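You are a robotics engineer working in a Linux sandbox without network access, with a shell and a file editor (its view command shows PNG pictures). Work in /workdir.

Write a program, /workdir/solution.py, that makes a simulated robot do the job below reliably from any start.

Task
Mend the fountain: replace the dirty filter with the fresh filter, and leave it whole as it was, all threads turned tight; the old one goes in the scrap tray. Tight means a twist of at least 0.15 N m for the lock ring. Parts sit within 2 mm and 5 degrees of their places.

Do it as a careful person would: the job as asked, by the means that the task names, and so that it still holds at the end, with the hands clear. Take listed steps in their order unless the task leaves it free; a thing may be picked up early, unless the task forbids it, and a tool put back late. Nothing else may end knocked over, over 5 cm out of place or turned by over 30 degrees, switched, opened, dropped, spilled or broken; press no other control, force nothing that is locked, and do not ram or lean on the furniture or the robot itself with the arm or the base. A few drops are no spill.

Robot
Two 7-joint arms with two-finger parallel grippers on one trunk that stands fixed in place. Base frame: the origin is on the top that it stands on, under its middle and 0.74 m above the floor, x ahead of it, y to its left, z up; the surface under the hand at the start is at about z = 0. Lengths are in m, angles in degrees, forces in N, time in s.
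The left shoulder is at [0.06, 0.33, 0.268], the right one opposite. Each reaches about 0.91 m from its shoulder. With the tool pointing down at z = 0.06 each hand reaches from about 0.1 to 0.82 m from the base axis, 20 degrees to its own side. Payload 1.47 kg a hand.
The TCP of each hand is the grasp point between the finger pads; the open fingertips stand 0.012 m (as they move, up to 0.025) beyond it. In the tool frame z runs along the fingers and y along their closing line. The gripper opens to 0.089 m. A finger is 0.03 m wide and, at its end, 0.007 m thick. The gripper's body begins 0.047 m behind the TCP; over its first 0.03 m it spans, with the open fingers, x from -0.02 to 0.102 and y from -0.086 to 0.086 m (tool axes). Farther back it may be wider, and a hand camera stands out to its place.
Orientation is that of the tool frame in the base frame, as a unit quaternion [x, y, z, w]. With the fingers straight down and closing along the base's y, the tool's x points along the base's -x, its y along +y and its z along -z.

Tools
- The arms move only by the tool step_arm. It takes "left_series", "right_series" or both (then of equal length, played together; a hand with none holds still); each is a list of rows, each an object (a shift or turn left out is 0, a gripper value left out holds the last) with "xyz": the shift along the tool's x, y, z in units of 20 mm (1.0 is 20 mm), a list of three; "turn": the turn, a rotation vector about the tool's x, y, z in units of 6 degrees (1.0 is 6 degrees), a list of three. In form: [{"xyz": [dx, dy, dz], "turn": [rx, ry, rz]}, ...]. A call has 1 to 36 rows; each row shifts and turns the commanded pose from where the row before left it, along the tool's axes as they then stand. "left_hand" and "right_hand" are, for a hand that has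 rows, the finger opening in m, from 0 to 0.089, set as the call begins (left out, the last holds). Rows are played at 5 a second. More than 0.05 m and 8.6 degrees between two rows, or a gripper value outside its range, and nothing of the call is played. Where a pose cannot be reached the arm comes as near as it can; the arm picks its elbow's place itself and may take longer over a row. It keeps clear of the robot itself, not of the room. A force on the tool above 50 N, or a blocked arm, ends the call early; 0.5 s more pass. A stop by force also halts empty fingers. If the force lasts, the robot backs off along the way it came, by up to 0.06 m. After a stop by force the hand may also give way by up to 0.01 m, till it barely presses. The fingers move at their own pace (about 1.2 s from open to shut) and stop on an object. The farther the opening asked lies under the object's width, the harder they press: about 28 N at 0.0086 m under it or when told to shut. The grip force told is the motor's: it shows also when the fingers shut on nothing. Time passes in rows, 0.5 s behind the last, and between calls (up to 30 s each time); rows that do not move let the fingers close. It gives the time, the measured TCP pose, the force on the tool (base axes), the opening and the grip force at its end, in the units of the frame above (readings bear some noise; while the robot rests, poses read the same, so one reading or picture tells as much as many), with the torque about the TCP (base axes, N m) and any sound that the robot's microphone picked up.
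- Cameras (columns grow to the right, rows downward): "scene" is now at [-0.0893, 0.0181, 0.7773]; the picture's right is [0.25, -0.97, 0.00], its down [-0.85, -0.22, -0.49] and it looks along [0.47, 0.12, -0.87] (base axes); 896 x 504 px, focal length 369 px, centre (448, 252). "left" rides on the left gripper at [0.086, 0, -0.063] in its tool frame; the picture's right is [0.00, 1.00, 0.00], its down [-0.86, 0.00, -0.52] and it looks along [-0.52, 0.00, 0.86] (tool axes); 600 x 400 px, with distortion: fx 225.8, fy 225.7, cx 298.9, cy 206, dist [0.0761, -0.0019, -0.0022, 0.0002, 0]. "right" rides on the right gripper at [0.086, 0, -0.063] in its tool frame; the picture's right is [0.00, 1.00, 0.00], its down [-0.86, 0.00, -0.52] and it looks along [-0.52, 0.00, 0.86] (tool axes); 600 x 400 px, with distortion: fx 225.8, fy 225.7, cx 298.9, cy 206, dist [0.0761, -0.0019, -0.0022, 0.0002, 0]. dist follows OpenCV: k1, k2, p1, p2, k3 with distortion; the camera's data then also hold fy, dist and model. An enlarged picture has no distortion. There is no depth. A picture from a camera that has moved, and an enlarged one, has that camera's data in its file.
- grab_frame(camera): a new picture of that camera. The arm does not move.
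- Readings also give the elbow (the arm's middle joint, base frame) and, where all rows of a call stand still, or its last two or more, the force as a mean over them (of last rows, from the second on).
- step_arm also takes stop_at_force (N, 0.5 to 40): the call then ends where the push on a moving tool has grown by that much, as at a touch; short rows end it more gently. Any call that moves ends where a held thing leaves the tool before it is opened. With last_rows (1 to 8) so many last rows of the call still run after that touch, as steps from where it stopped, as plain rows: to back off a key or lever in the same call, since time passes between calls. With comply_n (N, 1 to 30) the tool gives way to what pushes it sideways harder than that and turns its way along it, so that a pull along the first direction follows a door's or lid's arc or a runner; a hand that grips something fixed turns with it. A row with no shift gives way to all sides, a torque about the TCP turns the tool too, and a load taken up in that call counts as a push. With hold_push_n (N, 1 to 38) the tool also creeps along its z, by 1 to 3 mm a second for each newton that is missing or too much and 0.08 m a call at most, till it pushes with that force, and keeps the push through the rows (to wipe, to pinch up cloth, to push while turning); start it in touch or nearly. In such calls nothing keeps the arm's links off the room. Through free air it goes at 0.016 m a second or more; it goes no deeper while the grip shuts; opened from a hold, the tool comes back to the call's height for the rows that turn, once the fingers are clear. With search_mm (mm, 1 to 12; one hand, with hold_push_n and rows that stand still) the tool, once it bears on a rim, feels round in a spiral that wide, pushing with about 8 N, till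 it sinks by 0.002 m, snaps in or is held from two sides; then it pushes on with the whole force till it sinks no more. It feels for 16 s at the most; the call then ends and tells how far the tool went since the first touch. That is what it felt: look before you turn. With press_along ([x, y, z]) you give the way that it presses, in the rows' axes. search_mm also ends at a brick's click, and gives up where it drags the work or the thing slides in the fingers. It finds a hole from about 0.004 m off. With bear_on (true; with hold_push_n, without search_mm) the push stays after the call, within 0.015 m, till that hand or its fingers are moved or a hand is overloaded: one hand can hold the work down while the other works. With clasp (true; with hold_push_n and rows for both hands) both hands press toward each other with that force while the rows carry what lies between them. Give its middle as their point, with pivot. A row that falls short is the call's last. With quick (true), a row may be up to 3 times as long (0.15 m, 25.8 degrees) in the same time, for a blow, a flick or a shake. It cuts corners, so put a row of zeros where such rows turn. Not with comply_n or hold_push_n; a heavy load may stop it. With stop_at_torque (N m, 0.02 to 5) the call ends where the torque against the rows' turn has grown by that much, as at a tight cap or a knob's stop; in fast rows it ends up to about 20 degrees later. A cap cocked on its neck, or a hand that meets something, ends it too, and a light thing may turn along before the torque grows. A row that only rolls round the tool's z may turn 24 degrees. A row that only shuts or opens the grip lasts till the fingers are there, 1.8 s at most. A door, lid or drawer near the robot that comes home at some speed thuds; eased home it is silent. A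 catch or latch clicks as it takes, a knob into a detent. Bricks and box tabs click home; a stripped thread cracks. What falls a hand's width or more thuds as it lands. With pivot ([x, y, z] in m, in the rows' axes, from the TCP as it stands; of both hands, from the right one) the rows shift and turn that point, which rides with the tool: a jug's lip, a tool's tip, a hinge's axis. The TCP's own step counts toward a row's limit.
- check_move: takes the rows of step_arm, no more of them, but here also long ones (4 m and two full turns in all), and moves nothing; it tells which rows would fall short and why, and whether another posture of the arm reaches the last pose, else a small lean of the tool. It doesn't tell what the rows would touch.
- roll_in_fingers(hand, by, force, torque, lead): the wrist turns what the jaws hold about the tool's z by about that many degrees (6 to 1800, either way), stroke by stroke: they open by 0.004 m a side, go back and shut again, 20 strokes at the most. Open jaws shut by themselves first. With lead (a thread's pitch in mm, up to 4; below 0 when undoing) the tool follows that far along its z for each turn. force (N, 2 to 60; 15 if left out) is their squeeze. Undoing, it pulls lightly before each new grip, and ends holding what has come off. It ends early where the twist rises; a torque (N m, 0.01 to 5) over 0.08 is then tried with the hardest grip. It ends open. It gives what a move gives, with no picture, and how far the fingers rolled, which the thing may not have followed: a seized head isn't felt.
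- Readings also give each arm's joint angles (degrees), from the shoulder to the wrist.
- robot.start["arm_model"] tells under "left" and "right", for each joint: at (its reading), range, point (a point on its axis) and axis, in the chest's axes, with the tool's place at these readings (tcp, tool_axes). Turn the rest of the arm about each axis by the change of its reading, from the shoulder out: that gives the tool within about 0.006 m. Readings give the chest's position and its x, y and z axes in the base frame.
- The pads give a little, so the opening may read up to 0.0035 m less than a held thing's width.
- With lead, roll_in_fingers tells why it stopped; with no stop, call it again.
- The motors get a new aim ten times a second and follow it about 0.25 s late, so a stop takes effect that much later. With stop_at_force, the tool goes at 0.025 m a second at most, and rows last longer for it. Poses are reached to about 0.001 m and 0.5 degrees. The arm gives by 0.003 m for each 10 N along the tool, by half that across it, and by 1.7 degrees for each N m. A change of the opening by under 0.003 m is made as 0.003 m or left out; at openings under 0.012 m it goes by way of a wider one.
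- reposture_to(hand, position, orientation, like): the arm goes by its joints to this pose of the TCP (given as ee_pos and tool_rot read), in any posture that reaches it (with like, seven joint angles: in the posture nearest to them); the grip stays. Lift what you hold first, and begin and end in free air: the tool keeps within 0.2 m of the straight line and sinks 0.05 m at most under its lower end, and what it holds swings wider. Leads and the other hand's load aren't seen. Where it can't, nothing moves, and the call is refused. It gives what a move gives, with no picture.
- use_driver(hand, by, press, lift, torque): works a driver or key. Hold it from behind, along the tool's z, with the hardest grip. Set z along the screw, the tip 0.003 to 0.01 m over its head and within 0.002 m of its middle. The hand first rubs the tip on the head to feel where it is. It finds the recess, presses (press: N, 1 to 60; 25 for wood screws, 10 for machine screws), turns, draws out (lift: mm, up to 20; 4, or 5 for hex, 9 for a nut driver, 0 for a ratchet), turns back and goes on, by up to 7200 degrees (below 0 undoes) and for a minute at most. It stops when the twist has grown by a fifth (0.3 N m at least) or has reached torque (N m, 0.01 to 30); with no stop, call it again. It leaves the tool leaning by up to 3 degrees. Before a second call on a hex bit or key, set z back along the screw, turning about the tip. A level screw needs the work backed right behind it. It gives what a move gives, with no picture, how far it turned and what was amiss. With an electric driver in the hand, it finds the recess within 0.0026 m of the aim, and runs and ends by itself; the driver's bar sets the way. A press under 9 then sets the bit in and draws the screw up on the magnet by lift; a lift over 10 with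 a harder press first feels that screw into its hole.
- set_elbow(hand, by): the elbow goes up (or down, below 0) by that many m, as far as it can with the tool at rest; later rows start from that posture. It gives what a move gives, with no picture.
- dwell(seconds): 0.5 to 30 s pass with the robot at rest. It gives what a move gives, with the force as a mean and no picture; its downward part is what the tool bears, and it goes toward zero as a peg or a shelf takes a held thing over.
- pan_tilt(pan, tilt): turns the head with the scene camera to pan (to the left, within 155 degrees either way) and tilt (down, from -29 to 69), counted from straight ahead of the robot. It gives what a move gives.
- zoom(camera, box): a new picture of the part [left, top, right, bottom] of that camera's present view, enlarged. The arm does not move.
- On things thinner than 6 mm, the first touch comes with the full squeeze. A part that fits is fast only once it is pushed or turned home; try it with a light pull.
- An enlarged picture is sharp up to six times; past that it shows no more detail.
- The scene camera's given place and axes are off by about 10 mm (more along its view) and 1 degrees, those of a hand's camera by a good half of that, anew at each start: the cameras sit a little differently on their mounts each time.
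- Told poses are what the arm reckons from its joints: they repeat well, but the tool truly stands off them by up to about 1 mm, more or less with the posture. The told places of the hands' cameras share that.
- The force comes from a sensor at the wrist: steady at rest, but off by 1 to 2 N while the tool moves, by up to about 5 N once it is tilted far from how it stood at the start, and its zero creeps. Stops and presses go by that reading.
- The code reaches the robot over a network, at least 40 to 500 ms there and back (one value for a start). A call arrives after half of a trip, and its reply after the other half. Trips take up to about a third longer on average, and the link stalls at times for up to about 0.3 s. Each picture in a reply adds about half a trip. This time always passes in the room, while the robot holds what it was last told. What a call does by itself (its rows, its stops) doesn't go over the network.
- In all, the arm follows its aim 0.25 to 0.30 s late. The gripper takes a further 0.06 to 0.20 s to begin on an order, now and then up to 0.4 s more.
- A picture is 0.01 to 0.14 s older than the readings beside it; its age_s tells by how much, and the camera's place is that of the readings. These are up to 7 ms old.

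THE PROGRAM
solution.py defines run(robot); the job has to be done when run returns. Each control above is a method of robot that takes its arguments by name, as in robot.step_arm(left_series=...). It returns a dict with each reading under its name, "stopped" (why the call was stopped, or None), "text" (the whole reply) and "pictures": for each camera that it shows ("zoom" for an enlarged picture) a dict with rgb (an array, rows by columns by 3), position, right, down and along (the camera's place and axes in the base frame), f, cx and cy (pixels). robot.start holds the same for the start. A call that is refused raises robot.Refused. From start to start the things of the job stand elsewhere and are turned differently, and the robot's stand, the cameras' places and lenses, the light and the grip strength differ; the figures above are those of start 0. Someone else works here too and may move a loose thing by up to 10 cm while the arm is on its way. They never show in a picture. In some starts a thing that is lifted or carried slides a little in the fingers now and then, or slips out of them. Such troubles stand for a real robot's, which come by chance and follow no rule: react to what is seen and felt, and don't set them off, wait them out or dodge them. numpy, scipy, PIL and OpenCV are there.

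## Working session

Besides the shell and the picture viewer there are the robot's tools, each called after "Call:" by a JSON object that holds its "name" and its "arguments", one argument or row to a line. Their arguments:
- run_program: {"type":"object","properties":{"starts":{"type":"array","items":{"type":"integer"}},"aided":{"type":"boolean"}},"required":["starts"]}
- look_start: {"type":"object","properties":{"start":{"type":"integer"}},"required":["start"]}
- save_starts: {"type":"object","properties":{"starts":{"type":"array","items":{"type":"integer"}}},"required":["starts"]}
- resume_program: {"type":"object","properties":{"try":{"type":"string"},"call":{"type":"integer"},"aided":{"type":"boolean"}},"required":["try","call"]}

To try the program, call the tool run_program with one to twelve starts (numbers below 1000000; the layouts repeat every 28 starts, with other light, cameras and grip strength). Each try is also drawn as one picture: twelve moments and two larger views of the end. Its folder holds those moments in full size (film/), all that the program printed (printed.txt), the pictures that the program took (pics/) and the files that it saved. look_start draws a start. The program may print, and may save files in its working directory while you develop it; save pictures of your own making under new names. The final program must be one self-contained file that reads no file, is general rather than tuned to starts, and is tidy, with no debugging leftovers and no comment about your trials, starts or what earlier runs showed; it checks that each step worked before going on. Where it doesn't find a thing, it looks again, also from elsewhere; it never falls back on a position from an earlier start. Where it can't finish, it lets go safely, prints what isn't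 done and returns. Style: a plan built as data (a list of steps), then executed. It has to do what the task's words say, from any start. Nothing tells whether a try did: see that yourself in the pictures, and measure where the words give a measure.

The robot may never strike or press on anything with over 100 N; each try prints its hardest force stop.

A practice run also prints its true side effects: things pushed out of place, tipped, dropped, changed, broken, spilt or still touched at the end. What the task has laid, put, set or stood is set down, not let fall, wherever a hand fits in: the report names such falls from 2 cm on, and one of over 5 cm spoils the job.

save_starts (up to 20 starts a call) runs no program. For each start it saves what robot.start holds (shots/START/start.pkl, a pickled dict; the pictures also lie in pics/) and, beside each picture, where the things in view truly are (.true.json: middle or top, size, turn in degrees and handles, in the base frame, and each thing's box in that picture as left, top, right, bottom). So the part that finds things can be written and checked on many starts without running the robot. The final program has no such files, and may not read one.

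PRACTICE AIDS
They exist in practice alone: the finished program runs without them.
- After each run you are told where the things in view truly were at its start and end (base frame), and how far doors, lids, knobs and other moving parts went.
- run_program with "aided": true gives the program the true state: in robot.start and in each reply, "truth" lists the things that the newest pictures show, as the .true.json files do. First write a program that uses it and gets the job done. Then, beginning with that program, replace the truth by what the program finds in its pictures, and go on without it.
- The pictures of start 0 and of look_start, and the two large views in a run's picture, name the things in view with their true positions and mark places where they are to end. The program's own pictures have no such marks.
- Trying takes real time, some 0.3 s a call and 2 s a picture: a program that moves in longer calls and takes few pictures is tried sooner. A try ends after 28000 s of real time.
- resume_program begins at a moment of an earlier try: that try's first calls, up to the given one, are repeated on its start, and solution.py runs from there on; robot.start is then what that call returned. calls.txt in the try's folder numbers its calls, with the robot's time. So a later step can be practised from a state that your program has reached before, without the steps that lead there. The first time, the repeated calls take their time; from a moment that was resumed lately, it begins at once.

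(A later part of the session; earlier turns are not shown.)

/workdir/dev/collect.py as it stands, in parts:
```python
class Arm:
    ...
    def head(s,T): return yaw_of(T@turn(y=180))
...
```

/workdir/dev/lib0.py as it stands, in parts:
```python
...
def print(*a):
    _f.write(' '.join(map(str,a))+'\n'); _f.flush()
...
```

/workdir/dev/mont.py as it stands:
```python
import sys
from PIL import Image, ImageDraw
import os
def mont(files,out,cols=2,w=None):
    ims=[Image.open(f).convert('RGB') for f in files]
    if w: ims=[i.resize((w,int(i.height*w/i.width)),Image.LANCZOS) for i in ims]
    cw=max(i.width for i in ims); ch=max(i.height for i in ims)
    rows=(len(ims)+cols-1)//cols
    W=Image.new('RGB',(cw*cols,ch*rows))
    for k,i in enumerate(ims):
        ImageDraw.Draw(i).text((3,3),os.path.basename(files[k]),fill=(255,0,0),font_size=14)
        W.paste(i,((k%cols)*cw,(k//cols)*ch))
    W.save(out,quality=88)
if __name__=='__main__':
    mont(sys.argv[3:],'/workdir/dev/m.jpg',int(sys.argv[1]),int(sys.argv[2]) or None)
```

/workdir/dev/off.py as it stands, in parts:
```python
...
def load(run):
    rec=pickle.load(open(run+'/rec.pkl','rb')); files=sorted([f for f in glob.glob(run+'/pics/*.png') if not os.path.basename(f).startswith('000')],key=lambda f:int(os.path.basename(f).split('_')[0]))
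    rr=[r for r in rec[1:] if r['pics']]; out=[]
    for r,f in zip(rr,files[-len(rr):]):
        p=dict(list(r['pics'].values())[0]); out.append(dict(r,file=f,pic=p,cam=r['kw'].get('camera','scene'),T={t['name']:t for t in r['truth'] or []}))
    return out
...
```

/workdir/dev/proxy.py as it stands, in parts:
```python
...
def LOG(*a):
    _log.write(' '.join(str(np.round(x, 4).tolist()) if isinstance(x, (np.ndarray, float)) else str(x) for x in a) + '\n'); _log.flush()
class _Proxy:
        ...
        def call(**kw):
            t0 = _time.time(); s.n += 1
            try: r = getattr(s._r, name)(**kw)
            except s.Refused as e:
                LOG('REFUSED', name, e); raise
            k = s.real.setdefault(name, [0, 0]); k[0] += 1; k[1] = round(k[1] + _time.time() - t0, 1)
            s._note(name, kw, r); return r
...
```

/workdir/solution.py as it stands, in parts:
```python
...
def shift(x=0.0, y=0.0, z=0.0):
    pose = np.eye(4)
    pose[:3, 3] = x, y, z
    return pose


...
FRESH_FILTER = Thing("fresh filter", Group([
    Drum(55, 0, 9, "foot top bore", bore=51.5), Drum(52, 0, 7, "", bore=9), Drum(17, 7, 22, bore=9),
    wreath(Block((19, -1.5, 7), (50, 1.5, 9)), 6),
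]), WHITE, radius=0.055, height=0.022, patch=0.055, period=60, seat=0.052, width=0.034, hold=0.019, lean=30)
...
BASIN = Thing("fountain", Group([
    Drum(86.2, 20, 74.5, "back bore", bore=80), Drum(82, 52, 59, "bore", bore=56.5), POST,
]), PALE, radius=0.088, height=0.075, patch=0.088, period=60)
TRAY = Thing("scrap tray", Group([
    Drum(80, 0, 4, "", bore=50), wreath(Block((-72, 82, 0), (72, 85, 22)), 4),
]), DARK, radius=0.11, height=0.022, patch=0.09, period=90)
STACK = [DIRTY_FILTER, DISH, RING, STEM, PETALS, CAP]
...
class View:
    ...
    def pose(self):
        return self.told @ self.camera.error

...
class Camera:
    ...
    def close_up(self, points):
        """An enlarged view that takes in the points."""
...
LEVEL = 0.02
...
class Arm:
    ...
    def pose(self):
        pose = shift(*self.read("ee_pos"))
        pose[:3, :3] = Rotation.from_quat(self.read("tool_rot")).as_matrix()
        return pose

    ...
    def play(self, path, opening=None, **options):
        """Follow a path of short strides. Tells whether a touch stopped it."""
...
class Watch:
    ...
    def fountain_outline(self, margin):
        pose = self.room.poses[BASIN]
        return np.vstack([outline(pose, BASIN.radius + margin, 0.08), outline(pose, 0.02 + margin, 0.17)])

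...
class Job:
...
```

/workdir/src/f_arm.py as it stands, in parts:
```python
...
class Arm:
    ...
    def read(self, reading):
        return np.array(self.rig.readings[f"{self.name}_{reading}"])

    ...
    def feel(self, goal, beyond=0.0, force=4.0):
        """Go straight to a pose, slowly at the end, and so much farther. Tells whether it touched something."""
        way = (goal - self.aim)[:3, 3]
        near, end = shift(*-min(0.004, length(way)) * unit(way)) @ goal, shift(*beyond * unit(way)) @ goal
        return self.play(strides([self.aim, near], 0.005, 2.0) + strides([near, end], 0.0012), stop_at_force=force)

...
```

Call:
{"name": "run_program", "arguments": {
  "starts": [0,1,2,5],
  "aided": true
}}

```text
start 0: the program ran to its end; ended at 201 s after 112 calls; force stops 0; side effects: none; picture: runs/017_start0/film.png
truly, at the start (base frame, m): fountain basin middle [0.281, 0.115, 0.08], turned -102.0 degrees; drinking dish middle [0.281, 0.115, 0.081], turned -102.0 degrees; fresh filter middle [0.337, -0.236, 0.011], turned -87.0 degrees; flower stem middle [0.281, 0.115, 0.122], turned -102.0 degrees; petal ring middle [0.281, 0.115, 0.144], turned -102.0 degrees; lock ring middle [0.281, 0.115, 0.1], turned -102.0 degrees; nozzle cap middle [0.281, 0.115, 0.16], turned -102.0 degrees; scrap top [0.316, 0.332, 0.004], turned -97.0 degrees; fountain leaflet middle [0.567, -0.002, 0.132], turned -92.0 degrees; scrap tray middle [0.316, 0.332, 0.011], turned -97.0 degrees
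truly, at the end (base frame, m): fountain basin middle [0.281, 0.115, 0.08], turned -102.0 degrees; drinking dish middle [0.281, 0.115, 0.081], turned -102.0 degrees; fresh filter middle [0.337, -0.236, 0.011], turned -87.0 degrees; flower stem middle [0.281, 0.115, 0.122], turned -101.0 degrees; petal ring middle [0.091, 0.131, 0.007], turned -120.0 degrees; lock ring middle [0.281, 0.115, 0.1], turned -102.0 degrees; nozzle cap middle [0.36, -0.05, 0.008], turned -106.0 degrees; dirty filter middle [0.281, 0.115, 0.063], turned -102.0 degrees; scrap top [0.316, 0.332, 0.004], turned -97.0 degrees; scrap tray middle [0.316, 0.332, 0.011], turned -97.0 degrees; clay flowerpot middle [0.422, 0.57, 0.052], turned -97.0 degrees
take off the flower stem: the right arm finds no way to the side
take off the flower stem: the right arm finds no way to the side
take off the flower stem: the right arm finds no way to the side
Not done: take off the flower stem; unscrew the lock ring; take off the drinking dish; put the dirty filter in the scrap tray; put in the fresh filter; put back the drinking dish; put back the lock ring; tighten the lock ring; put back the flower stem; put back the petal ring; put back the nozzle cap; press the nozzle cap home; take the hands clear

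start 1: the program ran to its end; ended at 918 s after 367 calls; force stops 0; side effects: none; picture: runs/017_start1/film.png
truly, at the start (base frame, m): fountain basin middle [0.232, 0.12, 0.079], turned -136.0 degrees; drinking dish middle [0.232, 0.12, 0.081], turned -136.0 degrees; fresh filter middle [0.212, -0.153, 0.01], turned -88.0 degrees; flower stem middle [0.232, 0.12, 0.121], turned -136.0 degrees; petal ring middle [0.232, 0.12, 0.143], turned -136.0 degrees; nozzle cap middle [0.232, 0.12, 0.159], turned -136.0 degrees; dirty filter middle [0.232, 0.12, 0.062], turned -136.0 degrees; fountain leaflet middle [0.541, 0.138, 0.132], turned -93.0 degrees; clay flowerpot middle [0.524, 0.527, 0.062], turned -87.0 degrees; clay flowerpot middle [0.276, 0.664, 0.052], turned -87.0 degrees; scrap tray middle [0.215, 0.41, 0.01], turned -87.0 degrees
truly, at the end (base frame, m): fountain basin middle [0.231, 0.121, 0.079], turned -136.0 degrees; drinking dish middle [0.231, 0.12, 0.081], turned 134.0 degrees; flower stem middle [0.231, 0.121, 0.121], turned -136.0 degrees; petal ring middle [0.232, 0.121, 0.143], turned -139.0 degrees; lock ring middle [0.231, 0.121, 0.099], turned 14.0 degrees; nozzle cap middle [0.231, 0.121, 0.159], turned -136.0 degrees; dirty filter middle [0.219, 0.411, 0.014], turned -57.0 degrees; scrap top [0.215, 0.41, 0.003], turned -87.0 degrees; clay flowerpot middle [0.276, 0.664, 0.052], turned -87.0 degrees; clay flowerpot middle [0.524, 0.527, 0.062], turned -87.0 degrees; steel cat dish middle [0.313, -0.386, 0.02], turned -87.0 degrees; scrap tray middle [0.215, 0.41, 0.01], turned -87.0 degrees
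put back the drinking dish: the fingers missed the drinking dish
put back the drinking dish: the drinking dish is not turned as it was
The fountain is whole again with the fresh filter, and the dirty one lies in the scrap tray.

start 2: the program ran to its end; ended at 776 s after 291 calls; force stops 0; side effects: none; picture: runs/017_start2/film.png
truly, at the start (base frame, m): fountain basin middle [0.196, 0.036, 0.079], turned -64.0 degrees; drinking dish middle [0.196, 0.036, 0.08], turned -64.0 degrees; fresh filter middle [0.248, -0.318, 0.01], turned -88.0 degrees; flower stem middle [0.196, 0.036, 0.121], turned -64.0 degrees; petal ring middle [0.196, 0.036, 0.143], turned -64.0 degrees; lock ring middle [0.196, 0.036, 0.099], turned -64.0 degrees; nozzle cap middle [0.196, 0.036, 0.159], turned -64.0 degrees; scrap top [0.349, 0.252, 0.003], turned -98.0 degrees; fountain leaflet middle [0.517, -0.103, 0.131], turned -92.0 degrees; scrap tray middle [0.349, 0.252, 0.01], turned -98.0 degrees
truly, at the end (base frame, m): fountain basin middle [0.196, 0.036, 0.079], turned -64.0 degrees; drinking dish middle [0.197, 0.035, 0.08], turned -64.0 degrees; fresh filter middle [0.197, 0.036, 0.062], turned -3.0 degrees; flower stem middle [0.196, 0.036, 0.121], turned -65.0 degrees; petal ring middle [0.196, 0.036, 0.143], turned -62.0 degrees; lock ring middle [0.196, 0.036, 0.099], turned 105.0 degrees; nozzle cap middle [0.196, 0.036, 0.159], turned -67.0 degrees; dirty filter middle [0.35, 0.253, 0.014], turned 25.0 degrees; scrap top [0.349, 0.252, 0.003], turned -98.0 degrees; steel cat dish middle [0.292, -0.548, 0.02], turned -98.0 degrees; clay flowerpot middle [0.458, 0.489, 0.051], turned -98.0 degrees
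The fountain is whole again with the fresh filter, and the dirty one lies in the scrap tray.

start 5: the program ran to its end; ended at 858 s after 301 calls; force stops 1, the hardest at 50 N; side effects: none; picture: runs/017_start5/film.png
truly, at the start (base frame, m): fountain basin middle [0.246, 0.194, 0.07], turned -135.0 degrees; drinking dish middle [0.246, 0.194, 0.072], turned -135.0 degrees; fresh filter middle [0.205, -0.146, 0.001], turned -98.0 degrees; flower stem middle [0.246, 0.194, 0.112], turned -135.0 degrees; petal ring middle [0.246, 0.194, 0.134], turned -135.0 degrees; lock ring middle [0.246, 0.194, 0.09], turned -135.0 degrees; nozzle cap middle [0.246, 0.194, 0.151], turned -135.0 degrees; scrap top [0.359, 0.412, -0.006], turned -102.0 degrees; fountain leaflet middle [0.534, 0.151, 0.123], turned -97.0 degrees; scrap tray middle [0.359, 0.412, 0.001], turned -102.0 degrees
truly, at the end (base frame, m): fountain basin middle [0.246, 0.191, 0.07], turned -135.0 degrees; drinking dish middle [0.247, 0.191, 0.072], turned -105.0 degrees; flower stem middle [0.246, 0.191, 0.112], turned -136.0 degrees; petal ring middle [0.246, 0.192, 0.134], turned -135.0 degrees; lock ring middle [0.246, 0.191, 0.09], turned 38.0 degrees; nozzle cap middle [0.246, 0.191, 0.151], turned -136.0 degrees; dirty filter middle [0.364, 0.411, 0.005], turned -68.0 degrees; scrap top [0.359, 0.412, -0.006], turned -102.0 degrees; clay flowerpot middle [0.484, 0.641, 0.043], turned -102.0 degrees
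take off the drinking dish: the drinking dish does not come free
The fountain is whole again with the fresh filter, and the dirty one lies in the scrap tray.
```

```bash
cd /workdir; cat > dev/show.sh <<'E'
#!/bin/bash
# compact log: joins truth lines
for d in "$@"; do echo "=== $d"; python3 - "$d" <<'PY'
import sys,re
t=open(sys.argv[1]+'/log.txt').read()
t=re.sub(r'\n\s+vs truth\s*',' || ',t).replace(' tilt 0 ',' ').replace(', ',',').replace('hand would fall short','')
t=re.sub(r'(left|right) : row [\d,]+ ','',t)
print('\n'.join(l[:190] for l in t.split('\n')))
PY
done
E
dev/show.sh runs/017_start0 | sed -n '/take off the petal/,/TROUBLE/p'; dev/show.sh runs/017_start1 | sed -n '/put back the drinking/,/put back the lock/p'; dev/show.sh runs/017_start5 | sed -n '/take off the drinking/,/put the dirty/p'; grep -h -E 'STOPPED|HEARD|pressed|real|holding' runs/017_start*/log.txt | cut -c1-250
```

```text
[81] t=164.8 5 take off the petal ring
  holds petal ring [('r',2.0,-117)] 44
  fountain 0.8 || [0.2,-0.1,0.1] 0 [84] || [0.2,-0.0,0.1] 0 [84]
  on post petal ring 0.74 True [1.0,0.8,2.0] 0.9 || [0.9,1.0,2.1] 0 [84]
  seized 0.0258 [0.6,-0.2,-0.2] [-0.2,-0.4,0.1]
  check right [0.0899,0.1306,0.0296] 0 6 (row 4: the arm would meet the other arm; short by 0.063 m and 39.0 degrees; another posture of the arm reaches the last pose)
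  check right [0.0602,0.1595,0.0296] -165 5 (row 3: the arm would meet the other arm; short by 0.077 m and 16.0 degrees; no clear posture reaches the last pose from here; it does with the to
  load right petal ring 0.77 0.77 [0.4,0.4,0.3] [0.0,-0.1,-0.1] || [-0.5,-0.6,0.5] 0 [93]
  set down True [0.2,0.3,0.3] [0.09,0.13,-0.0001]
  measure petal ring 0.88 True || [-0.6,-0.5,-0.2] 0 [98]
[98] t=193.5 6 take off the flower stem
  holds flower stem [('l',2.5,138)] 44
  check right [0.2914,-0.6058,0.398] 130 9 (row 1: the arm would meet the other arm; short by 0.115 m and 0.0 degrees; another posture of the arm reaches the last pose)
TROUBLE [99] the right arm finds no way to the side pop
[212] t=526.5 11 put back the drinking dish
  holds drinking dish [('r',0.8,-48)] 28
  measure drinking dish 0.93 True || [-0.0,0.8,0.7] 0 [215]
  seized 0.0 [0.2,0.9,2.8] [-0.1,0.2,6.8]
TROUBLE [221] the fingers missed the drinking dish pop
  STOPPED [224] stopped in row 3 (right hand): the held thing left the tool; the commanded pose is now the measured one
  holds drinking dish [('r',0.2,-48)] 28
  measure drinking dish 0.1 False || [102.2,-2.3,0.6] -11 [227]
  search drinking dish right 0.25
  search drinking dish scene 0.73
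  measure drinking dish 0.87 True || [-0.0,4.0,-1.1] 0 [232]
  holds drinking dish [('r',0.9,-176)] 41
  measure drinking dish 0.96 True || [0.9,0.3,0.8] 0 [235]
  seized 0.0389 [0.1,0.1,-0.8] [0.1,0.1,0.1]
  load right drinking dish 0.77 0.76 [-0.3,-0.5,-0.2] [-0.0,0.3,-0.1] || [-0.1,0.0,1.2] 0 [242]
  lowered 2.3 [1.6,-0.3,1.9]
  fountain 0.47 || [-0.4,0.9,1.0] 0 [248] || [-0.1,0.6,1.0] 0 [248]
  on post drinking dish 0.87 True [-0.1,0.8,0.4] 0.1 || [0.3,0.1,1.0] 0 [248]
TROUBLE [248] the drinking dish is not turned as it was pop
  holds drinking dish [('r',0.1,-170)] 40
  fountain 0.81 || [-0.5,0.9,1.1] 0 [255] || [0.2,0.6,1.1] 0 [255]
  on post drinking dish 0.89 True [-0.1,0.8,0.3] 0.1 || [0.5,0.1,1.0] 0 [255]
  seized 0.0389 [-0.5,0.1,-0.5] [0.4,0.0,0.3]
  load right drinking dish 0.76 0.73 [-1.0,-0.5,0.4] [0.0,0.5,-0.1] || [0.3,-0.1,1.2] 0 [264]
  lowered 26.6 [0.0,-0.2,-1.1]
  load right drinking dish 0.72 0.72 [-0.1,0.2,0.1] [-0.1,-0.1,0.1] || [-0.1,-0.3,1.2] 0 tilt 1 [267]
  STOPPED [268] stopped in row 5 (right hand): it sank and bears again,or is held from two sides; the commanded pose is now the measured one
  lowered 0.0 [-0.1,0.0,0.6]
  fountain 0.79 || [1.3,-1.0,1.2] -1 [272] || [1.4,-0.6,1.2] -1 [272]
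  on post drinking dish 0.88 True [-0.5,-0.4,0.1] 0.2 || [0.3,-0.2,0.8] 0 [272]
[272] t=643.6 12 put back the lock ring
[128] t=367.6 8 take off the drinking dish
  holds drinking dish [('l',2.2,135)] 34
  fountain 0.81 || [0.4,0.1,1.0] 1 [133] || [0.7,-0.1,1.0] 1 [133]
  on post drinking dish 0.84 True [-0.1,0.2,0.2] 0.2 || [0.5,0.1,0.7] 1 [133]
  seized 0.04 [0.5,-0.0,-0.8] [0.7,0.1,1.5]
TROUBLE [137] the drinking dish does not come free pop
  holds drinking dish [('l',1.4,135)] 34
  fountain 0.47 || [1.2,-0.1,1.2] -1 [144] || [0.8,-0.3,1.2] -1 [144]
  on post drinking dish 0.88 True [0.7,0.3,0.1] 0.2 || [0.0,-0.6,0.8] 0 [144]
  seized 0.0384 [0.2,0.2,-0.7] [0.4,0.3,1.1]
  load left drinking dish 0.77 0.77 [-0.7,0.2,-0.0] [-0.1,0.5,0.1] || [-1.3,0.1,0.8] 0 [151]
  set down True [0.5,0.3,0.8] [0.21,0.64,-0.0094]
  measure drinking dish 0.94 True || [-0.6,-0.1,0.6] 0 [156]
[156] t=440.0 9 put the dirty filter in the scrap tray
  holding [-7.0, 3.7, 23.6]
  HEARD pop [68]
real 230 cpu 20 {'check_move': [29, 16.7], 'step_arm': [54, 172.4], 'grab_frame': [13, 9.1], 'zoom': [16, 11.1]}
  holding [-7.2, 0.2, 24.6]
  HEARD pop [91]
  STOPPED [224] stopped in row 3 (right hand): the held thing left the tool; the commanded pose is now the measured one
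  STOPPED [268] stopped in row 5 (right hand): it sank and bears again, or is held from two sides; the commanded pose is now the measured one
  STOPPED [290] stopped in row 5 (left hand): it sank and bears again, or is held from two sides; the commanded pose is now the measured one
  pressed 20 pop [0.1, 0.9, -1.3] [-0.8, -0.5, 2.1] stopped in row 18 (right hand): the force on the tool changed by as much as was asked; the commanded pose now lies on the row's line, as far along as the tool got
  HEARD snap [362]
  pressed 28 popsnap [0.2, 0.4, -2.6] [-0.6, -1.6, 1.9] stopped in row 16 (right hand): the force on the tool changed by as much as was asked; the commanded pose now lies on the row's line, as far along as the tool got
real 1013 cpu 36 {'check_move': [65, 28.1], 'step_arm': [218, 654.6], 'grab_frame': [13, 9.4], 'zoom': [67, 48.9], 'roll_in_fingers': [4, 235.7]}
  holding [-6.1, 3.0, 22.1]
  HEARD pop [65]
  STOPPED [213] stopped in row 5 (left hand): it sank and bears again, or is held from two sides; the commanded pose is now the measured one
  pressed 20 pop [0.9, -1.3, -1.5] [0.1, -0.5, 2.0] stopped in row 17 (left hand): the force on the tool changed by as much as was asked; the commanded pose now lies on the row's line, as far along as the tool got
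  HEARD snap [286]
  pressed 28 popsnap [0.6, -1.4, -2.8] [0.1, -0.6, 0.7] stopped in row 14 (left hand): the force on the tool changed by as much as was asked; the commanded pose now lies on the row's line, as far along as the tool got
real 889 cpu 30 {'check_move': [50, 22.7], 'step_arm': [178, 547.3], 'grab_frame': [7, 4.2], 'zoom': [52, 34.5], 'roll_in_fingers': [4, 246.4]}
  holding [-6.8, 1.0, 24.6]
  HEARD pop [66]
  HEARD snap [295]
  pressed 20 popsnap [0.0, 0.7, -2.2] [-0.4, -0.3, 0.7] stopped in row 17 (right hand): the force on the tool changed by as much as was asked; the commanded pose now lies on the row's line, as far along as the tool got
real 966 cpu 32 {'check_move': [51, 32.1], 'step_arm': [184, 603.0], 'grab_frame': [9, 7.4], 'zoom': [53, 43.6], 'roll_in_fingers': [4, 246.6]}
```

```bash
cd /workdir && cat > dev/rec.py <<'E'
import sys,pickle,numpy as np
from scipy.spatial.transform import Rotation as R
rec=pickle.load(open(sys.argv[1]+'/rec.pkl','rb')); a,b=int(sys.argv[2]),int(sys.argv[3]); names=sys.argv[4:]
f=lambda v,k=1,d=1:','.join(f'{x*k:.{d}f}' for x in v)
for r in rec[a:b+1]:
    if r['name']=='check_move': continue
    kw=r['kw']; h='left' if 'left_series' in kw else 'right' if 'right_series' in kw else kw.get('hand') or kw.get('camera'); s=r['state']
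    o=[str(r['n']),r['name'][:5],str(h)[0]]
    if r['name'] in('step_arm','roll_in_fingers'):
        M=R.from_quat(s[h+'_tool_rot']).as_matrix()
        o+=[' '.join(f"{k.split('_')[-1]}={round(v,3) if isinstance(v,float) else v}" for k,v in kw.items() if k not in('press_along','hand')),'p',f(s[h+'_ee_pos'],1000),'z',f(M[:,2],1,2),'yaw %.1f'%np.degrees(np.arctan2(-M[0,1],M[1,1])),'F',f(s[h+'_contact_force']),'T',f(s[h+'_ft_torque'],1,2),'w%.1f'%(s[h+'_width']*1000),str(r['extra'].get('stopped') or '')[8:60].replace(f'({h} hand)',''),str(r['extra'].get('heard') or '')]
    if r['pics']:
        for t in r['truth'] or []:
            if any(n in t['name'] for n in names): o+=[t['name'].split()[-1],f(t['centre'],1000),f"y{t['yaw']} t{t['tilt']}"]
    print(*o)
E
python3 dev/rec.py runs/017_start1 215 272 'drinking' basin; python3 dev/rec.py runs/017_start5 133 151 'drinking' basin;  python3 - <<'E'
import pickle
for r in pickle.load(open('/workdir/runs/017_start5/rec.pkl','rb')):
    if '50' in str(r['extra'].get('stopped')): print(r['n'],r['name'],r['kw'],r['extra'])
E
```

```text
215 zoom r basin 232.0,121.0,79.0 y-136.0 t0 dish 391.0,-170.0,11.0 y132.0 t0
216 step_ r series=1 p 389.3,-165.6,144.6 z 0.33,-0.37,-0.87 yaw -48.3 F 0.0,0.7,-0.1 T -0.10,0.01,-0.02 w61.6  
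217 step_ r series=1 p 388.4,-166.8,144.3 z 0.33,-0.37,-0.87 yaw -48.3 F 0.2,0.3,-0.3 T -0.06,0.02,-0.02 w61.6  
218 step_ r series=25 force=5.0 p 387.7,-165.5,37.5 z 0.33,-0.37,-0.87 yaw -48.4 F 0.1,0.3,0.0 T -0.05,0.03,0.00 w61.6  
219 step_ r series=1 p 387.7,-165.4,37.5 z 0.33,-0.37,-0.87 yaw -48.3 F 0.2,0.3,0.0 T -0.05,0.04,-0.02 w61.6  
220 step_ r series=1 p 388.0,-166.3,37.4 z 0.33,-0.37,-0.87 yaw -48.3 F 0.1,0.5,-0.1 T -0.09,0.03,-0.02 w61.6  
221 step_ r series=1 hand=0.0 p 388.7,-165.4,40.4 z 0.33,-0.37,-0.87 yaw -48.4 F -0.1,0.2,6.8 T -0.08,0.09,-0.04 w0.0  
222 grab_ l basin 232.0,121.0,79.0 y-136.0 t0 dish 303.0,-158.0,11.0 y139.0 t0
223 grab_ r basin 232.0,121.0,79.0 y-136.0 t0 dish 303.0,-158.0,11.0 y139.0 t0
224 step_ r series=14 p 387.7,-166.1,53.1 z 0.33,-0.38,-0.87 yaw -48.3 F -0.1,0.2,0.0 T -0.04,0.00,0.01 w0.0 in row 3 : the held thing left the tool; 
226 step_ r series=6 hand=0.062 p 387.7,-166.2,143.7 z 0.33,-0.37,-0.87 yaw -48.4 F 0.2,0.5,-0.1 T -0.09,0.03,-0.02 w62.5  
227 zoom r basin 232.0,121.0,79.0 y-136.0 t0 dish 303.0,-158.0,11.0 y139.0 t0
228 grab_ r basin 232.0,121.0,79.0 y-136.0 t0 dish 303.0,-158.0,11.0 y139.0 t0
230 step_ r series=32 p 291.3,-605.5,398.0 z 0.27,-0.33,-0.91 yaw 129.9 F 0.0,0.4,0.2 T -0.06,0.03,0.00 w62.5  
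231 grab_ s basin 232.0,121.0,79.0 y-136.0 t0 dish 303.0,-158.0,11.0 y139.0 t0
232 zoom s basin 232.0,121.0,79.0 y-136.0 t0 dish 303.0,-158.0,11.0 y139.0 t0
234 step_ r series=24 hand=0.062 p 306.3,-153.1,144.8 z -0.50,-0.03,-0.87 yaw -176.7 F 0.1,-0.4,-0.1 T 0.04,0.04,-0.01 w62.5  
235 zoom r basin 232.0,121.0,79.0 y-136.0 t0 dish 303.0,-158.0,11.0 y139.0 t0
236 step_ r series=1 p 307.5,-157.6,145.3 z -0.50,-0.03,-0.87 yaw -176.1 F -0.1,-0.2,-0.1 T 0.02,0.00,0.00 w62.5  
237 step_ r series=25 force=5.0 p 307.8,-157.3,37.2 z -0.50,-0.03,-0.87 yaw -176.7 F 0.1,-0.1,0.2 T 0.01,0.01,0.00 w62.5  
238 step_ r series=1 hand=0.0 p 307.8,-157.4,36.7 z -0.50,-0.03,-0.87 yaw -176.7 F 0.1,0.1,0.1 T -0.01,-0.01,0.02 w38.9  
239 step_ r series=25 force=11.0 p 309.0,-157.2,142.4 z -0.50,-0.03,-0.87 yaw -176.7 F -0.2,-0.3,-0.9 T 0.03,-0.02,-0.01 w38.9  
241 step_ r series=17 p 238.1,121.5,220.1 z -0.50,0.01,-0.86 yaw 178.8 F -0.1,0.0,-1.1 T -0.01,-0.02,0.02 w38.9  
242 zoom r basin 232.0,121.0,79.0 y-136.0 t0 dish 234.0,122.0,194.0 y134.0 t0
243 step_ r series=3 p 238.1,121.4,203.2 z -0.50,0.01,-0.86 yaw 178.9 F -0.1,0.0,-0.8 T -0.01,-0.01,0.01 w38.9  
244 step_ r series=1 p 237.0,120.9,204.1 z -0.51,0.01,-0.86 yaw 178.9 F 0.1,0.1,-0.9 T -0.01,0.01,0.02 w38.9  
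245 step_ r series=27 force=4.0 p 239.5,121.8,108.3 z -0.50,0.02,-0.87 yaw 178.7 F 1.6,-0.3,1.9 T 0.07,0.06,-0.03 w39.6 in row 24 : the force on the tool change 
246 step_ r series=1 hand=0.062 p 238.9,121.8,107.9 z -0.50,0.01,-0.86 yaw 178.7 F 0.0,0.0,-0.1 T -0.01,0.02,0.01 w61.9  
247 step_ r series=10 p 237.4,121.3,220.1 z -0.51,0.01,-0.86 yaw 178.7 F 0.0,-0.2,-0.2 T 0.03,0.03,-0.01 w61.9  
248 zoom r basin 232.0,121.0,79.0 y-136.0 t0 dish 231.0,122.0,81.0 y145.0 t0
249 grab_ l basin 232.0,121.0,79.0 y-136.0 t0 dish 231.0,122.0,81.0 y145.0 t0
250 grab_ r basin 232.0,121.0,79.0 y-136.0 t0 dish 231.0,122.0,81.0 y145.0 t0
251 step_ r series=1 hand=0.074 p 237.4,121.3,219.8 z -0.51,0.01,-0.86 yaw 178.8 F 0.0,-0.2,-0.2 T 0.02,0.03,-0.02 w74.0  
252 step_ r series=5 p 237.9,121.6,250.0 z -0.51,0.01,-0.86 yaw 178.8 F 0.0,-0.3,0.0 T 0.03,0.02,-0.02 w74.0  
254 step_ r series=4 hand=0.062 p 235.7,122.9,222.2 z -0.49,-0.09,-0.87 yaw -170.3 F 0.0,-0.3,0.0 T 0.04,0.01,0.00 w61.9  
255 zoom r basin 232.0,121.0,79.0 y-136.0 t0 dish 231.0,122.0,81.0 y145.0 t0
256 step_ r series=1 p 235.6,121.5,222.1 z -0.49,-0.08,-0.87 yaw -170.0 F -0.1,-0.1,0.1 T 0.01,-0.01,0.00 w61.9  
257 step_ r series=1 p 236.8,122.0,222.9 z -0.49,-0.09,-0.87 yaw -170.4 F 0.0,-0.3,-0.2 T 0.03,0.03,-0.01 w61.9  
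258 step_ r series=1 p 235.5,122.9,222.6 z -0.49,-0.09,-0.87 yaw -170.5 F 0.0,0.1,0.0 T -0.01,0.01,0.01 w61.9  
259 step_ r series=27 force=5.0 p 235.4,122.5,107.2 z -0.49,-0.08,-0.86 yaw -170.0 F 0.3,-0.2,0.3 T 0.02,0.03,0.00 w61.9  
260 step_ r series=1 hand=0.0 p 235.5,122.4,107.2 z -0.49,-0.08,-0.87 yaw -170.0 F 0.4,0.0,0.3 T 0.06,0.01,-0.01 w38.9  
261 step_ r series=27 force=11.0 p 235.5,122.8,222.5 z -0.49,-0.08,-0.87 yaw -170.0 F 0.0,-0.3,-1.1 T 0.03,0.02,-0.01 w38.9  
263 step_ r series=4 p 235.9,121.5,221.6 z -0.50,0.01,-0.86 yaw 179.9 F 0.1,-0.1,-1.3 T 0.00,0.05,0.01 w38.9  
264 zoom r basin 232.0,121.0,79.0 y-136.0 t0 dish 231.0,122.0,195.0 y135.0 t0
265 step_ r series=3 p 237.1,121.8,205.0 z -0.51,0.01,-0.86 yaw 179.3 F -0.1,-0.2,-1.0 T 0.02,0.00,-0.01 w38.9  
266 step_ r series=27 force=4.0 p 236.8,122.4,133.6 z -0.51,0.01,-0.86 yaw 179.3 F 0.0,-0.2,-1.1 T 0.01,0.02,0.00 w38.9 in row 16 : the force on the tool change 
267 zoom r basin 232.0,121.0,79.0 y-136.0 t0 dish 232.0,123.0,107.0 y134.0 t1
268 step_ r series=5 n=6 mm=4 p 236.8,119.6,107.1 z -0.51,0.01,-0.86 yaw 179.2 F 0.3,-0.2,0.0 T -0.07,0.03,0.02 w38.3 in row 5 : it sank and bears again, or i 
269 step_ r series=7 force=4.0 p 236.5,120.0,107.0 z -0.51,0.01,-0.86 yaw 179.3 F -0.1,0.0,0.6 T -0.09,0.00,0.00 w38.3 in row 5 : the force on the tool changed 
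270 step_ r series=1 hand=0.062 p 236.5,120.0,107.0 z -0.51,0.01,-0.86 yaw 179.3 F -0.1,-0.2,-0.1 T 0.02,0.00,0.00 w61.9  
271 step_ r series=10 p 235.9,119.9,222.3 z -0.51,0.01,-0.86 yaw 179.3 F -0.2,-0.4,-0.2 T 0.04,0.01,-0.02 w61.9  
272 zoom r basin 231.0,121.0,79.0 y-135.0 t0 dish 232.0,120.0,81.0 y134.0 t0
133 zoom l basin 246.0,194.0,70.0 y-136.0 t0 dish 246.0,194.0,72.0 y-136.0 t0
134 step_ l series=1 p 249.3,191.0,213.2 z -0.35,0.35,-0.87 yaw 134.8 F 0.5,0.1,0.5 T -0.04,0.05,0.03 w61.6  
135 step_ l series=27 force=5.0 p 249.8,191.6,97.0 z -0.35,0.35,-0.87 yaw 134.8 F 0.4,0.2,0.7 T -0.07,0.04,0.03 w61.6  
136 step_ l series=1 hand=0.0 p 249.9,191.2,97.8 z -0.35,0.35,-0.87 yaw 134.9 F 0.7,0.1,1.5 T -0.18,0.13,0.04 w40.0  
137 step_ l series=27 force=11.0 p 249.9,190.5,99.7 z -0.36,0.34,-0.87 yaw 135.4 F -0.8,-0.6,6.8 T -0.37,0.47,0.26 w38.4 in row 1 : the force on the tool passed i 
138 grab_ l basin 246.0,192.0,70.0 y-134.0 t0 dish 247.0,193.0,72.0 y-120.0 t0
139 step_ l series=1 hand=0.05 p 249.8,190.5,99.6 z -0.36,0.34,-0.87 yaw 135.3 F 0.5,0.1,0.5 T -0.05,0.05,0.02 w49.9  
140 step_ l series=24 p 247.8,189.4,238.6 z -0.35,0.35,-0.87 yaw 134.7 F 0.4,0.3,0.4 T -0.07,0.06,0.03 w49.9  
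141 grab_ r basin 246.0,192.0,70.0 y-134.0 t0 dish 247.0,193.0,72.0 y-120.0 t0
143 step_ l series=3 hand=0.062 p 249.5,190.9,213.1 z -0.35,0.36,-0.87 yaw 134.8 F 0.4,0.2,0.4 T -0.05,0.04,0.02 w62.1  
144 zoom l basin 246.0,192.0,70.0 y-134.0 t0 dish 247.0,193.0,72.0 y-120.0 t0
145 step_ l series=1 p 250.0,188.7,213.4 z -0.35,0.36,-0.87 yaw 134.8 F 0.3,0.1,0.4 T -0.04,0.03,0.02 w62.1  
146 step_ l series=27 force=5.0 p 249.6,189.3,97.9 z -0.35,0.36,-0.87 yaw 134.8 F 0.4,0.1,0.7 T -0.05,0.03,0.03 w62.1  
147 step_ l series=1 hand=0.0 p 249.7,189.2,98.1 z -0.35,0.36,-0.87 yaw 134.8 F 0.4,0.3,1.1 T -0.02,-0.01,0.06 w38.4  
148 step_ l series=27 force=11.0 p 249.2,189.3,213.2 z -0.35,0.36,-0.87 yaw 134.8 F 0.5,0.2,-0.4 T -0.07,0.05,0.03 w38.4  
150 step_ l series=32 p 211.9,641.6,133.9 z -0.48,-0.12,-0.87 yaw -165.2 F 0.1,-0.1,-0.6 T -0.01,0.03,0.00 w38.4  
151 zoom l basin 246.0,192.0,70.0 y-134.0 t0 dish 209.0,640.0,108.0 y-60.0 t0
137 step_arm {'left_series': 27, 'stop_at_force': 11.0} {'stopped': 'stopped in row 1 (left hand): the force on the tool passed its limit at 50 N (the readings are from after the stop); the commanded pose is now the measured one', 'stops so far': '1, the hardest at 50 N'}
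```

```bash
cd /workdir && cat > dev/widths.py <<'E'
import sys,pickle,glob,numpy as np
from scipy.spatial.transform import Rotation as R
out={}
for d in sys.argv[1:]:
    rec=pickle.load(open(d+'/rec.pkl','rb')); T={}
    for i,r in enumerate(rec):
        for t in r['truth'] or []: T[t['name']]=t
        for h in('left','right'):
            if r['kw'].get(h+'_hand')==0.0 and r['state'][h+'_width']>.01:
                s=r['state']; p=np.array(s[h+'_ee_pos'])-(0,0,.022)
                t=min((t for t in T.values() if 'basin' not in t['name']),key=lambda t:np.linalg.norm(p-t['centre']))
                def rel(s,t):
                    M=R.from_quat(s[h+'_tool_rot']).as_matrix(); return (np.degrees(np.arctan2(-M[0,1],M[1,1]))-t['yaw'])%180
                n=next((q for q in rec[i+1:] if q['pics'] and any(x['name']==t['name'] for x in q['truth'] or [])),None)
                if n is None: continue
                t2=[x for x in n['truth'] if x['name']==t['name']][0]
                out.setdefault(t['name'],[]).append(f"{h[0]} {rel(s,t):.0f}:{s[h+'_width']*1000:.1f}>{rel(n['state'],t2):.0f}:{n['state'][h+'_width']*1000:.1f}")
for k,v in out.items(): print(k,' | '.join(v))
E
python3 dev/widths.py runs/01[67]_start*; grep -l . runs/*/rec.pkl | tr '\n' ' '
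```

```text
runs/011_start0/rec.pkl runs/011_start13/rec.pkl runs/011_start26/rec.pkl runs/012_start1/rec.pkl runs/012_start10/rec.pkl runs/012_start12/rec.pkl runs/012_start20/rec.pkl runs/012_start23/rec.pkl runs/012_start27/rec.pkl runs/012_start4/rec.pkl runs/012_start7/rec.pkl runs/013_start0/rec.pkl runs/014_start0/rec.pkl runs/015_start0/rec.pkl runs/016_start0/rec.pkl runs/016_start1/rec.pkl runs/016_start2/rec.pkl runs/016_start3/rec.pkl runs/017_start0/rec.pkl runs/017_start1/rec.pkl runs/017_start2/rec.pkl runs/017_start5/rec.pkl Traceback (most recent call last):
  File "/workdir/dev/widths.py", line 11, in <module>
    t=min((t for t in T.values() if 'basin' not in t['name']),key=lambda t:np.linalg.norm(p-t['centre']))
  File "/workdir/dev/widths.py", line 11, in <lambda>
    t=min((t for t in T.values() if 'basin' not in t['name']),key=lambda t:np.linalg.norm(p-t['centre']))
                                                                                            ~^^^^^^^^^^
KeyError: 'centre'
```

```bash
cd /workdir && sed -i "s/if 'basin' not in t\['name'\])/if 'basin' not in t['name'] and 'centre' in t)/" dev/widths.py && python3 dev/widths.py runs/01[67]_start*
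```

```text
nozzle cap r 165:24.1>165:24.1 | r 0:23.9>180:23.9 | r 134:23.5>135:23.5 | r 135:23.7>135:23.7 | l 15:24.0>15:24.0 | r 166:24.1>165:24.1 | r 1:23.6>0:23.6 | r 180:23.9>0:23.9 | r 135:23.5>135:23.5 | l 0:23.5>1:23.5 | r 15:24.0>15:24.0 | r 15:24.0>16:24.0
petal ring r 165:25.8>165:25.8 | r 0:24.8>0:24.8 | l 180:24.9>0:24.9 | r 165:25.9>165:25.9 | l 75:25.3>72:25.0 | r 165:25.8>165:25.8 | r 0:24.8>0:24.8 | r 179:24.8>0:24.8 | l 180:24.9>180:24.9 | l 180:24.9>180:24.9 | r 16:25.9>15:25.9 | r 15:25.9>15:25.9
flower stem l 1:20.9>180:20.9 | l 75:21.1>75:21.1 | l 75:21.1>74:21.1 | r 15:22.0>15:22.0 | r 14:22.0>14:22.0 | l 179:20.9>180:20.9 | l 180:20.9>180:20.9 | r 16:22.1>15:22.1 | l 90:22.1>90:22.1
lock ring l 180:34.1>180:34.1 | l 0:34.1>180:34.1 | r 165:32.6>165:32.6 | r 164:32.6>165:32.6 | r 165:32.6>165:32.6 | r 165:32.6>47:55.0 | l 90:34.0>90:34.0 | l 89:34.0>90:34.0 | l 90:34.0>90:34.0 | l 102:33.1>166:55.3 | l 1:34.1>0:34.1 | l 1:34.1>0:34.1 | l 0:34.1>0:34.1 | l 178:34.1>166:55.2 | r 16:32.8>16:32.8 | r 16:32.8>16:32.8 | l 94:33.9>94:33.9 | l 94:33.9>143:55.7
drinking dish l 179:40.0>180:40.0 | l 75:38.7>75:38.7 | l 75:38.4>75:38.4 | l 79:39.2>78:39.2 | r 44:38.9>45:38.9 | r 45:38.9>45:38.9 | l 165:38.5>165:38.5 | l 165:38.5>165:38.5 | l 90:40.0>75:38.4 | l 75:38.4>75:38.4 | l 75:38.4>74:38.4
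dirty filter l 179:34.1>179:34.1 | l 75:32.6>75:32.6 | l 90:34.0>91:34.0 | l 180:34.1>178:34.1 | l 90:33.9>85:33.6
fresh filter r 65:33.7>68:33.7 | l 36:33.6>37:33.6 | r 155:33.7>155:33.7 | r 55:33.7>53:33.7 | r 155:33.6>156:33.6
```

```bash
cd /workdir && cat >> dev/proxy.py <<'E'
def RESTORE(robot, run, index):
    """A job as it stood at the beginning of a step of an earlier try."""
    s = _pk.loads(_SNAPS)[index][1]; things = {t.name: t for t in STACK + [FRESH_FILTER, BASIN, TRAY]}
    fake = dict(f=1, cx=0, cy=0, rgb=np.zeros((2, 2, 3)), right=[1, 0, 0], down=[0, 1, 0], along=[0, 0, 1], position=[0, 0, 0])
    robot.start = dict(robot.start, pictures={n: fake for n in ('scene', 'left', 'right')})
    if 'left_ee_pos' not in robot.start: robot.start = dict(robot.dwell(seconds=0.5), pictures=robot.start['pictures'])
    job = Job(robot); r = job.room
    r.table, r.turns, r.heights = s['table'], s['turns'], s['heights'] * LEVEL
    r.poses = {things[k]: v for k, v in s['poses'].items()}; r.stack = {things[k]: v for k, v in s['stack'].items()}
    for c, v in zip([job.watch.head] + [a.camera for a in job.arms], s['cams']): c.lens, c.size, c.mount, c.error = v
    job.rig.heard = s['heard']
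    return job
def TRUTH(job, cam, *names):
    r = job.rig.call('grab_frame', camera=cam)
    LOG('   truth', *[f"{t['name']} {np.round(np.array(t['centre']) * 1000).tolist()} y{t['yaw']} t{t['tilt']};" for t in r['truth'] if any(n in t['name'] for n in names) and 'centre' in t])
def STATE(arm, tag=''):
    LOG(tag, 'p', (arm.pose[:3, 3] * 1000).round(1), 'F', arm.read('contact_force'), 'T', arm.read('ft_torque'), 'w', round(arm.opening * 1000, 1), str(arm.rig.readings.get('stopped') or '')[:90])
E
cat > dev/exp.sh <<'E'
#!/bin/bash
# dev/exp.sh RUN file.py : builds solution.py with an experiment that defines _run(robot); RESTORE uses RUN's snapshots
cd /workdir
cat src/*.py dev/proxy.py > solution.py
python3 - "$1" >> solution.py <<'P'
import sys,zlib,base64
print('import zlib as _z, base64 as _b\n_SNAPS = _z.decompress(_b.b64decode(%r))'%base64.b64encode(zlib.compress(open(sys.argv[1]+'/snaps.pkl','rb').read())))
P
cat "$2" >> solution.py; python3 -m py_compile solution.py
E
chmod +x dev/exp.sh
cat > dev/x.py <<'E'
def _run(robot):
    job = RESTORE(robot, None, 8); arm = job.arms[0]
    STATE(arm); TRUTH(job, 'left', 'drinking', 'basin')
    for k in range(3):
        arm.call('dwell', seconds=0.5); STATE(arm, 'dwell')
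    TRUTH(job, 'left', 'drinking', 'basin')
    for k in range(8):
        arm.play([shift(z=0.001) @ arm.aim]); STATE(arm, 'up')
    TRUTH(job, 'left', 'drinking', 'basin')
    job.watch.head.close_up(job.watch.fountain_outline(0.0))
E
dev/exp.sh runs/017_start5 dev/x.py; sed -n 133,138p runs/017_start5/calls.txt
```

```text
133 383.6 s zoom
134 385.1 s step_arm
135 391.4 s step_arm
136 393.0 s step_arm
137 394.0 s step_arm
138 394.3 s grab_frame
```

Call:
{"name": "resume_program", "arguments": {
  "try": "017_start5",
  "call": 136,
  "aided": true
}}

```text
start 5: the program ran to its end; ended at 408 s after 15 calls; force stops 0; side effects: ff cover is still touched; picture: runs/018_start5/film.png
truly, at the start (base frame, m): fountain basin middle [0.246, 0.194, 0.07], turned -135.0 degrees; drinking dish middle [0.246, 0.194, 0.072], turned -135.0 degrees; fresh filter middle [0.205, -0.146, 0.001], turned -98.0 degrees; flower stem middle [0.246, 0.194, 0.112], turned -135.0 degrees; petal ring middle [0.246, 0.194, 0.134], turned -135.0 degrees; lock ring middle [0.246, 0.194, 0.09], turned -135.0 degrees; nozzle cap middle [0.246, 0.194, 0.151], turned -135.0 degrees; scrap top [0.359, 0.412, -0.006], turned -102.0 degrees; fountain leaflet middle [0.534, 0.151, 0.123], turned -97.0 degrees; scrap tray middle [0.359, 0.412, 0.001], turned -102.0 degrees
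truly, at the end (base frame, m): fountain basin middle [0.246, 0.192, 0.07], turned -134.0 degrees; drinking dish middle [0.247, 0.193, 0.077], turned -120.0 degrees; fresh filter middle [0.205, -0.146, 0.001], turned -98.0 degrees; flower stem middle [0.151, 0.04, 0.005], turned 165.0 degrees; petal ring middle [0.391, -0.17, -0.003], turned -165.0 degrees; lock ring middle [0.33, -0.049, -0.003], turned 56.0 degrees; nozzle cap middle [0.24, 0.01, -0.001], turned -165.0 degrees; dirty filter middle [0.246, 0.192, 0.053], turned -135.0 degrees; scrap top [0.359, 0.412, -0.006], turned -102.0 degrees; scrap tray middle [0.359, 0.412, 0.001], turned -102.0 degrees; fountain leaflet middle [0.534, 0.151, 0.123], turned -97.0 degrees
```

```bash
cd /workdir && d=$(ls -d runs/* | tail -1); echo $d; cat $d/log.txt
```

```text
runs/018_start5
 p [249.9, 191.3, 98.0] F [0.7, 0.1, 1.5] T [-0.18, 0.13, 0.04] w 40.0 
   truth fountain basin [246.0, 194.0, 70.0] y-136.0 t0; drinking dish [247.0, 194.0, 72.0] y-135.0 t0;
dwell p [249.8, 190.4, 99.7] F [-1.0, -0.9, 6.7] T [-0.36, 0.44, 0.25] w 38.4 
dwell p [249.8, 190.4, 99.7] F [-0.9, -0.9, 6.6] T [-0.31, 0.42, 0.27] w 38.4 
dwell p [249.8, 190.4, 99.7] F [-0.9, -0.9, 6.2] T [-0.33, 0.43, 0.2] w 38.4 
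   truth fountain basin [246.0, 192.0, 70.0] y-134.0 t0; drinking dish [247.0, 193.0, 72.0] y-120.0 t0;
up p [249.8, 190.4, 99.8] F [0.0, -1.3, 3.8] T [-0.34, 0.38, 0.18] w 38.4 
up p [249.4, 190.6, 100.1] F [-0.7, -2.1, 1.6] T [-0.25, 0.26, 0.09] w 38.4 
up p [249.1, 190.6, 100.7] F [-0.6, -3.3, -1.1] T [-0.19, 0.05, 0.04] w 38.4 
up p [249.2, 190.5, 100.8] F [-1.5, -2.2, -1.1] T [-0.14, 0.11, 0.03] w 38.4 
up p [249.1, 190.7, 102.3] F [0.0, -3.3, -1.1] T [-0.19, 0.06, 0.05] w 38.4 
up p [249.2, 190.5, 103.1] F [-1.4, -2.2, -1.6] T [-0.13, 0.1, 0.03] w 38.4 
up p [249.1, 190.8, 104.7] F [0.1, -0.8, -0.9] T [-0.09, 0.02, 0.02] w 38.4 
up p [249.3, 190.8, 105.2] F [-1.7, -1.4, -1.3] T [-0.12, 0.09, 0.03] w 38.4 
   truth fountain basin [246.0, 192.0, 70.0] y-134.0 t0; drinking dish [247.0, 193.0, 77.0] y-120.0 t1;
real 26 cpu 1 {'grab_frame': [3, 3.1], 'dwell': [3, 10.1], 'step_arm': [8, 11.8], 'zoom': [1, 1.0]}
```

```bash
cd /workdir && cat > dev/x.py <<'E'
def _run(robot):
    job = RESTORE(robot, None, 11); arm = job.arms[1]
    STATE(arm); TRUTH(job, 'right', 'drinking', 'basin')
    arm.feel(shift(z=0.1125 - arm.aim[2, 3]) @ arm.aim); STATE(arm); TRUTH(job, 'right', 'drinking', 'basin')
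    for k in range(8):
        arm.play([shift(z=-0.001) @ arm.aim]); STATE(arm, 'down')
    TRUTH(job, 'right', 'drinking', 'basin')
E
dev/exp.sh runs/017_start1 dev/x.py
```

```text
(no output)
```

Call:
{"name": "resume_program", "arguments": {
  "try": "017_start1",
  "call": 244,
  "aided": true
}}

```text
start 1: the program ran to its end; ended at 599 s after 12 calls; force stops 0; side effects: ff cover is still touched; picture: runs/019_start1/film.png
truly, at the start (base frame, m): fountain basin middle [0.232, 0.12, 0.079], turned -136.0 degrees; drinking dish middle [0.232, 0.12, 0.081], turned -136.0 degrees; fresh filter middle [0.212, -0.153, 0.01], turned -88.0 degrees; flower stem middle [0.232, 0.12, 0.121], turned -136.0 degrees; petal ring middle [0.232, 0.12, 0.143], turned -136.0 degrees; nozzle cap middle [0.232, 0.12, 0.159], turned -136.0 degrees; dirty filter middle [0.232, 0.12, 0.062], turned -136.0 degrees; fountain leaflet middle [0.541, 0.138, 0.132], turned -93.0 degrees; clay flowerpot middle [0.524, 0.527, 0.062], turned -87.0 degrees; clay flowerpot middle [0.276, 0.664, 0.052], turned -87.0 degrees; scrap tray middle [0.215, 0.41, 0.01], turned -87.0 degrees
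truly, at the end (base frame, m): fountain basin middle [0.231, 0.123, 0.079], turned -135.0 degrees; drinking dish middle [0.23, 0.123, 0.081], turned 180.0 degrees; fresh filter middle [0.232, 0.124, 0.062], turned -136.0 degrees; flower stem middle [0.51, -0.379, 0.014], turned 165.0 degrees; petal ring middle [0.36, 0.25, 0.006], turned -105.0 degrees; lock ring middle [0.151, -0.021, 0.006], turned -45.0 degrees; nozzle cap middle [0.331, -0.021, 0.007], turned 135.0 degrees; dirty filter middle [0.219, 0.411, 0.014], turned -57.0 degrees; fountain leaflet middle [0.541, 0.138, 0.132], turned -93.0 degrees; scrap tray middle [0.215, 0.41, 0.01], turned -87.0 degrees; clay flowerpot middle [0.276, 0.664, 0.052], turned -87.0 degrees; clay flowerpot middle [0.524, 0.527, 0.062], turned -87.0 degrees
```

```bash
cd /workdir && d=$(ls -d runs/* | tail -1); echo $d; cat $d/log.txt
```

```text
runs/019_start1
 p [237.2, 121.0, 204.0] F [0.1, 0.1, -0.9] T [-0.01, 0.01, 0.02] w 38.9 
   truth fountain basin [232.0, 121.0, 79.0] y-136.0 t0; drinking dish [233.0, 121.0, 178.0] y134.0 t1;
 p [237.4, 120.5, 111.5] F [-0.2, 0.0, -0.8] T [-0.01, -0.03, 0.01] w 38.9 
   truth fountain basin [232.0, 121.0, 79.0] y-136.0 t0; drinking dish [233.0, 121.0, 86.0] y134.0 t1;
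down p [237.5, 120.9, 110.4] F [-0.2, -0.3, -0.8] T [0.03, -0.02, 0.0] w 38.9 
down p [237.4, 120.9, 109.2] F [0.0, -0.3, -0.8] T [0.02, -0.01, 0.0] w 38.9 
down p [237.3, 120.9, 109.0] F [0.0, -0.2, -0.8] T [0.03, -0.01, 0.0] w 38.9 
down p [237.1, 120.8, 107.4] F [0.0, -0.3, -0.7] T [0.04, -0.03, -0.01] w 38.9 
down p [237.5, 121.2, 106.9] F [-1.8, -0.5, 1.5] T [0.03, -0.16, -0.04] w 38.3 
down p [237.6, 121.3, 106.4] F [-1.7, -0.6, 2.4] T [0.09, -0.12, -0.04] w 38.3 
down p [238.4, 123.8, 111.2] F [-0.5, -17.9, 25.2] T [-1.87, -2.09, 1.09] w 48.1 
down p [245.1, 123.5, 113.2] F [5.4, -2.1, 19.6] T [-0.26, 0.0, 0.1] w 36.0 
   truth fountain basin [231.0, 123.0, 79.0] y-135.0 t0; drinking dish [230.0, 123.0, 81.0] y180.0 t0;
real 19 cpu 1 {'grab_frame': [3, 2.2], 'step_arm': [9, 16.9]}
```

```bash
cd /workdir && ls runs/019_start1/pics runs/019_start1/film | head -40; python3 dev/mont.py 2 900 $(ls runs/019_start1/pics/*.png | tail -2) $(ls runs/019_start1/film/* | tail -2)
```

```text
runs/019_start1/film:
00_0s.png
01_20s.png
02_52s.png
03_81s.png
04_107s.png
05_133s.png
06_180s.png
07_218s.png
08_283s.png
09_406s.png
10_514s.png
11_599s.png

runs/019_start1/pics:
283_right.json
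283_right.png
285_right.json
285_right.png
294_right.json
294_right.png
```

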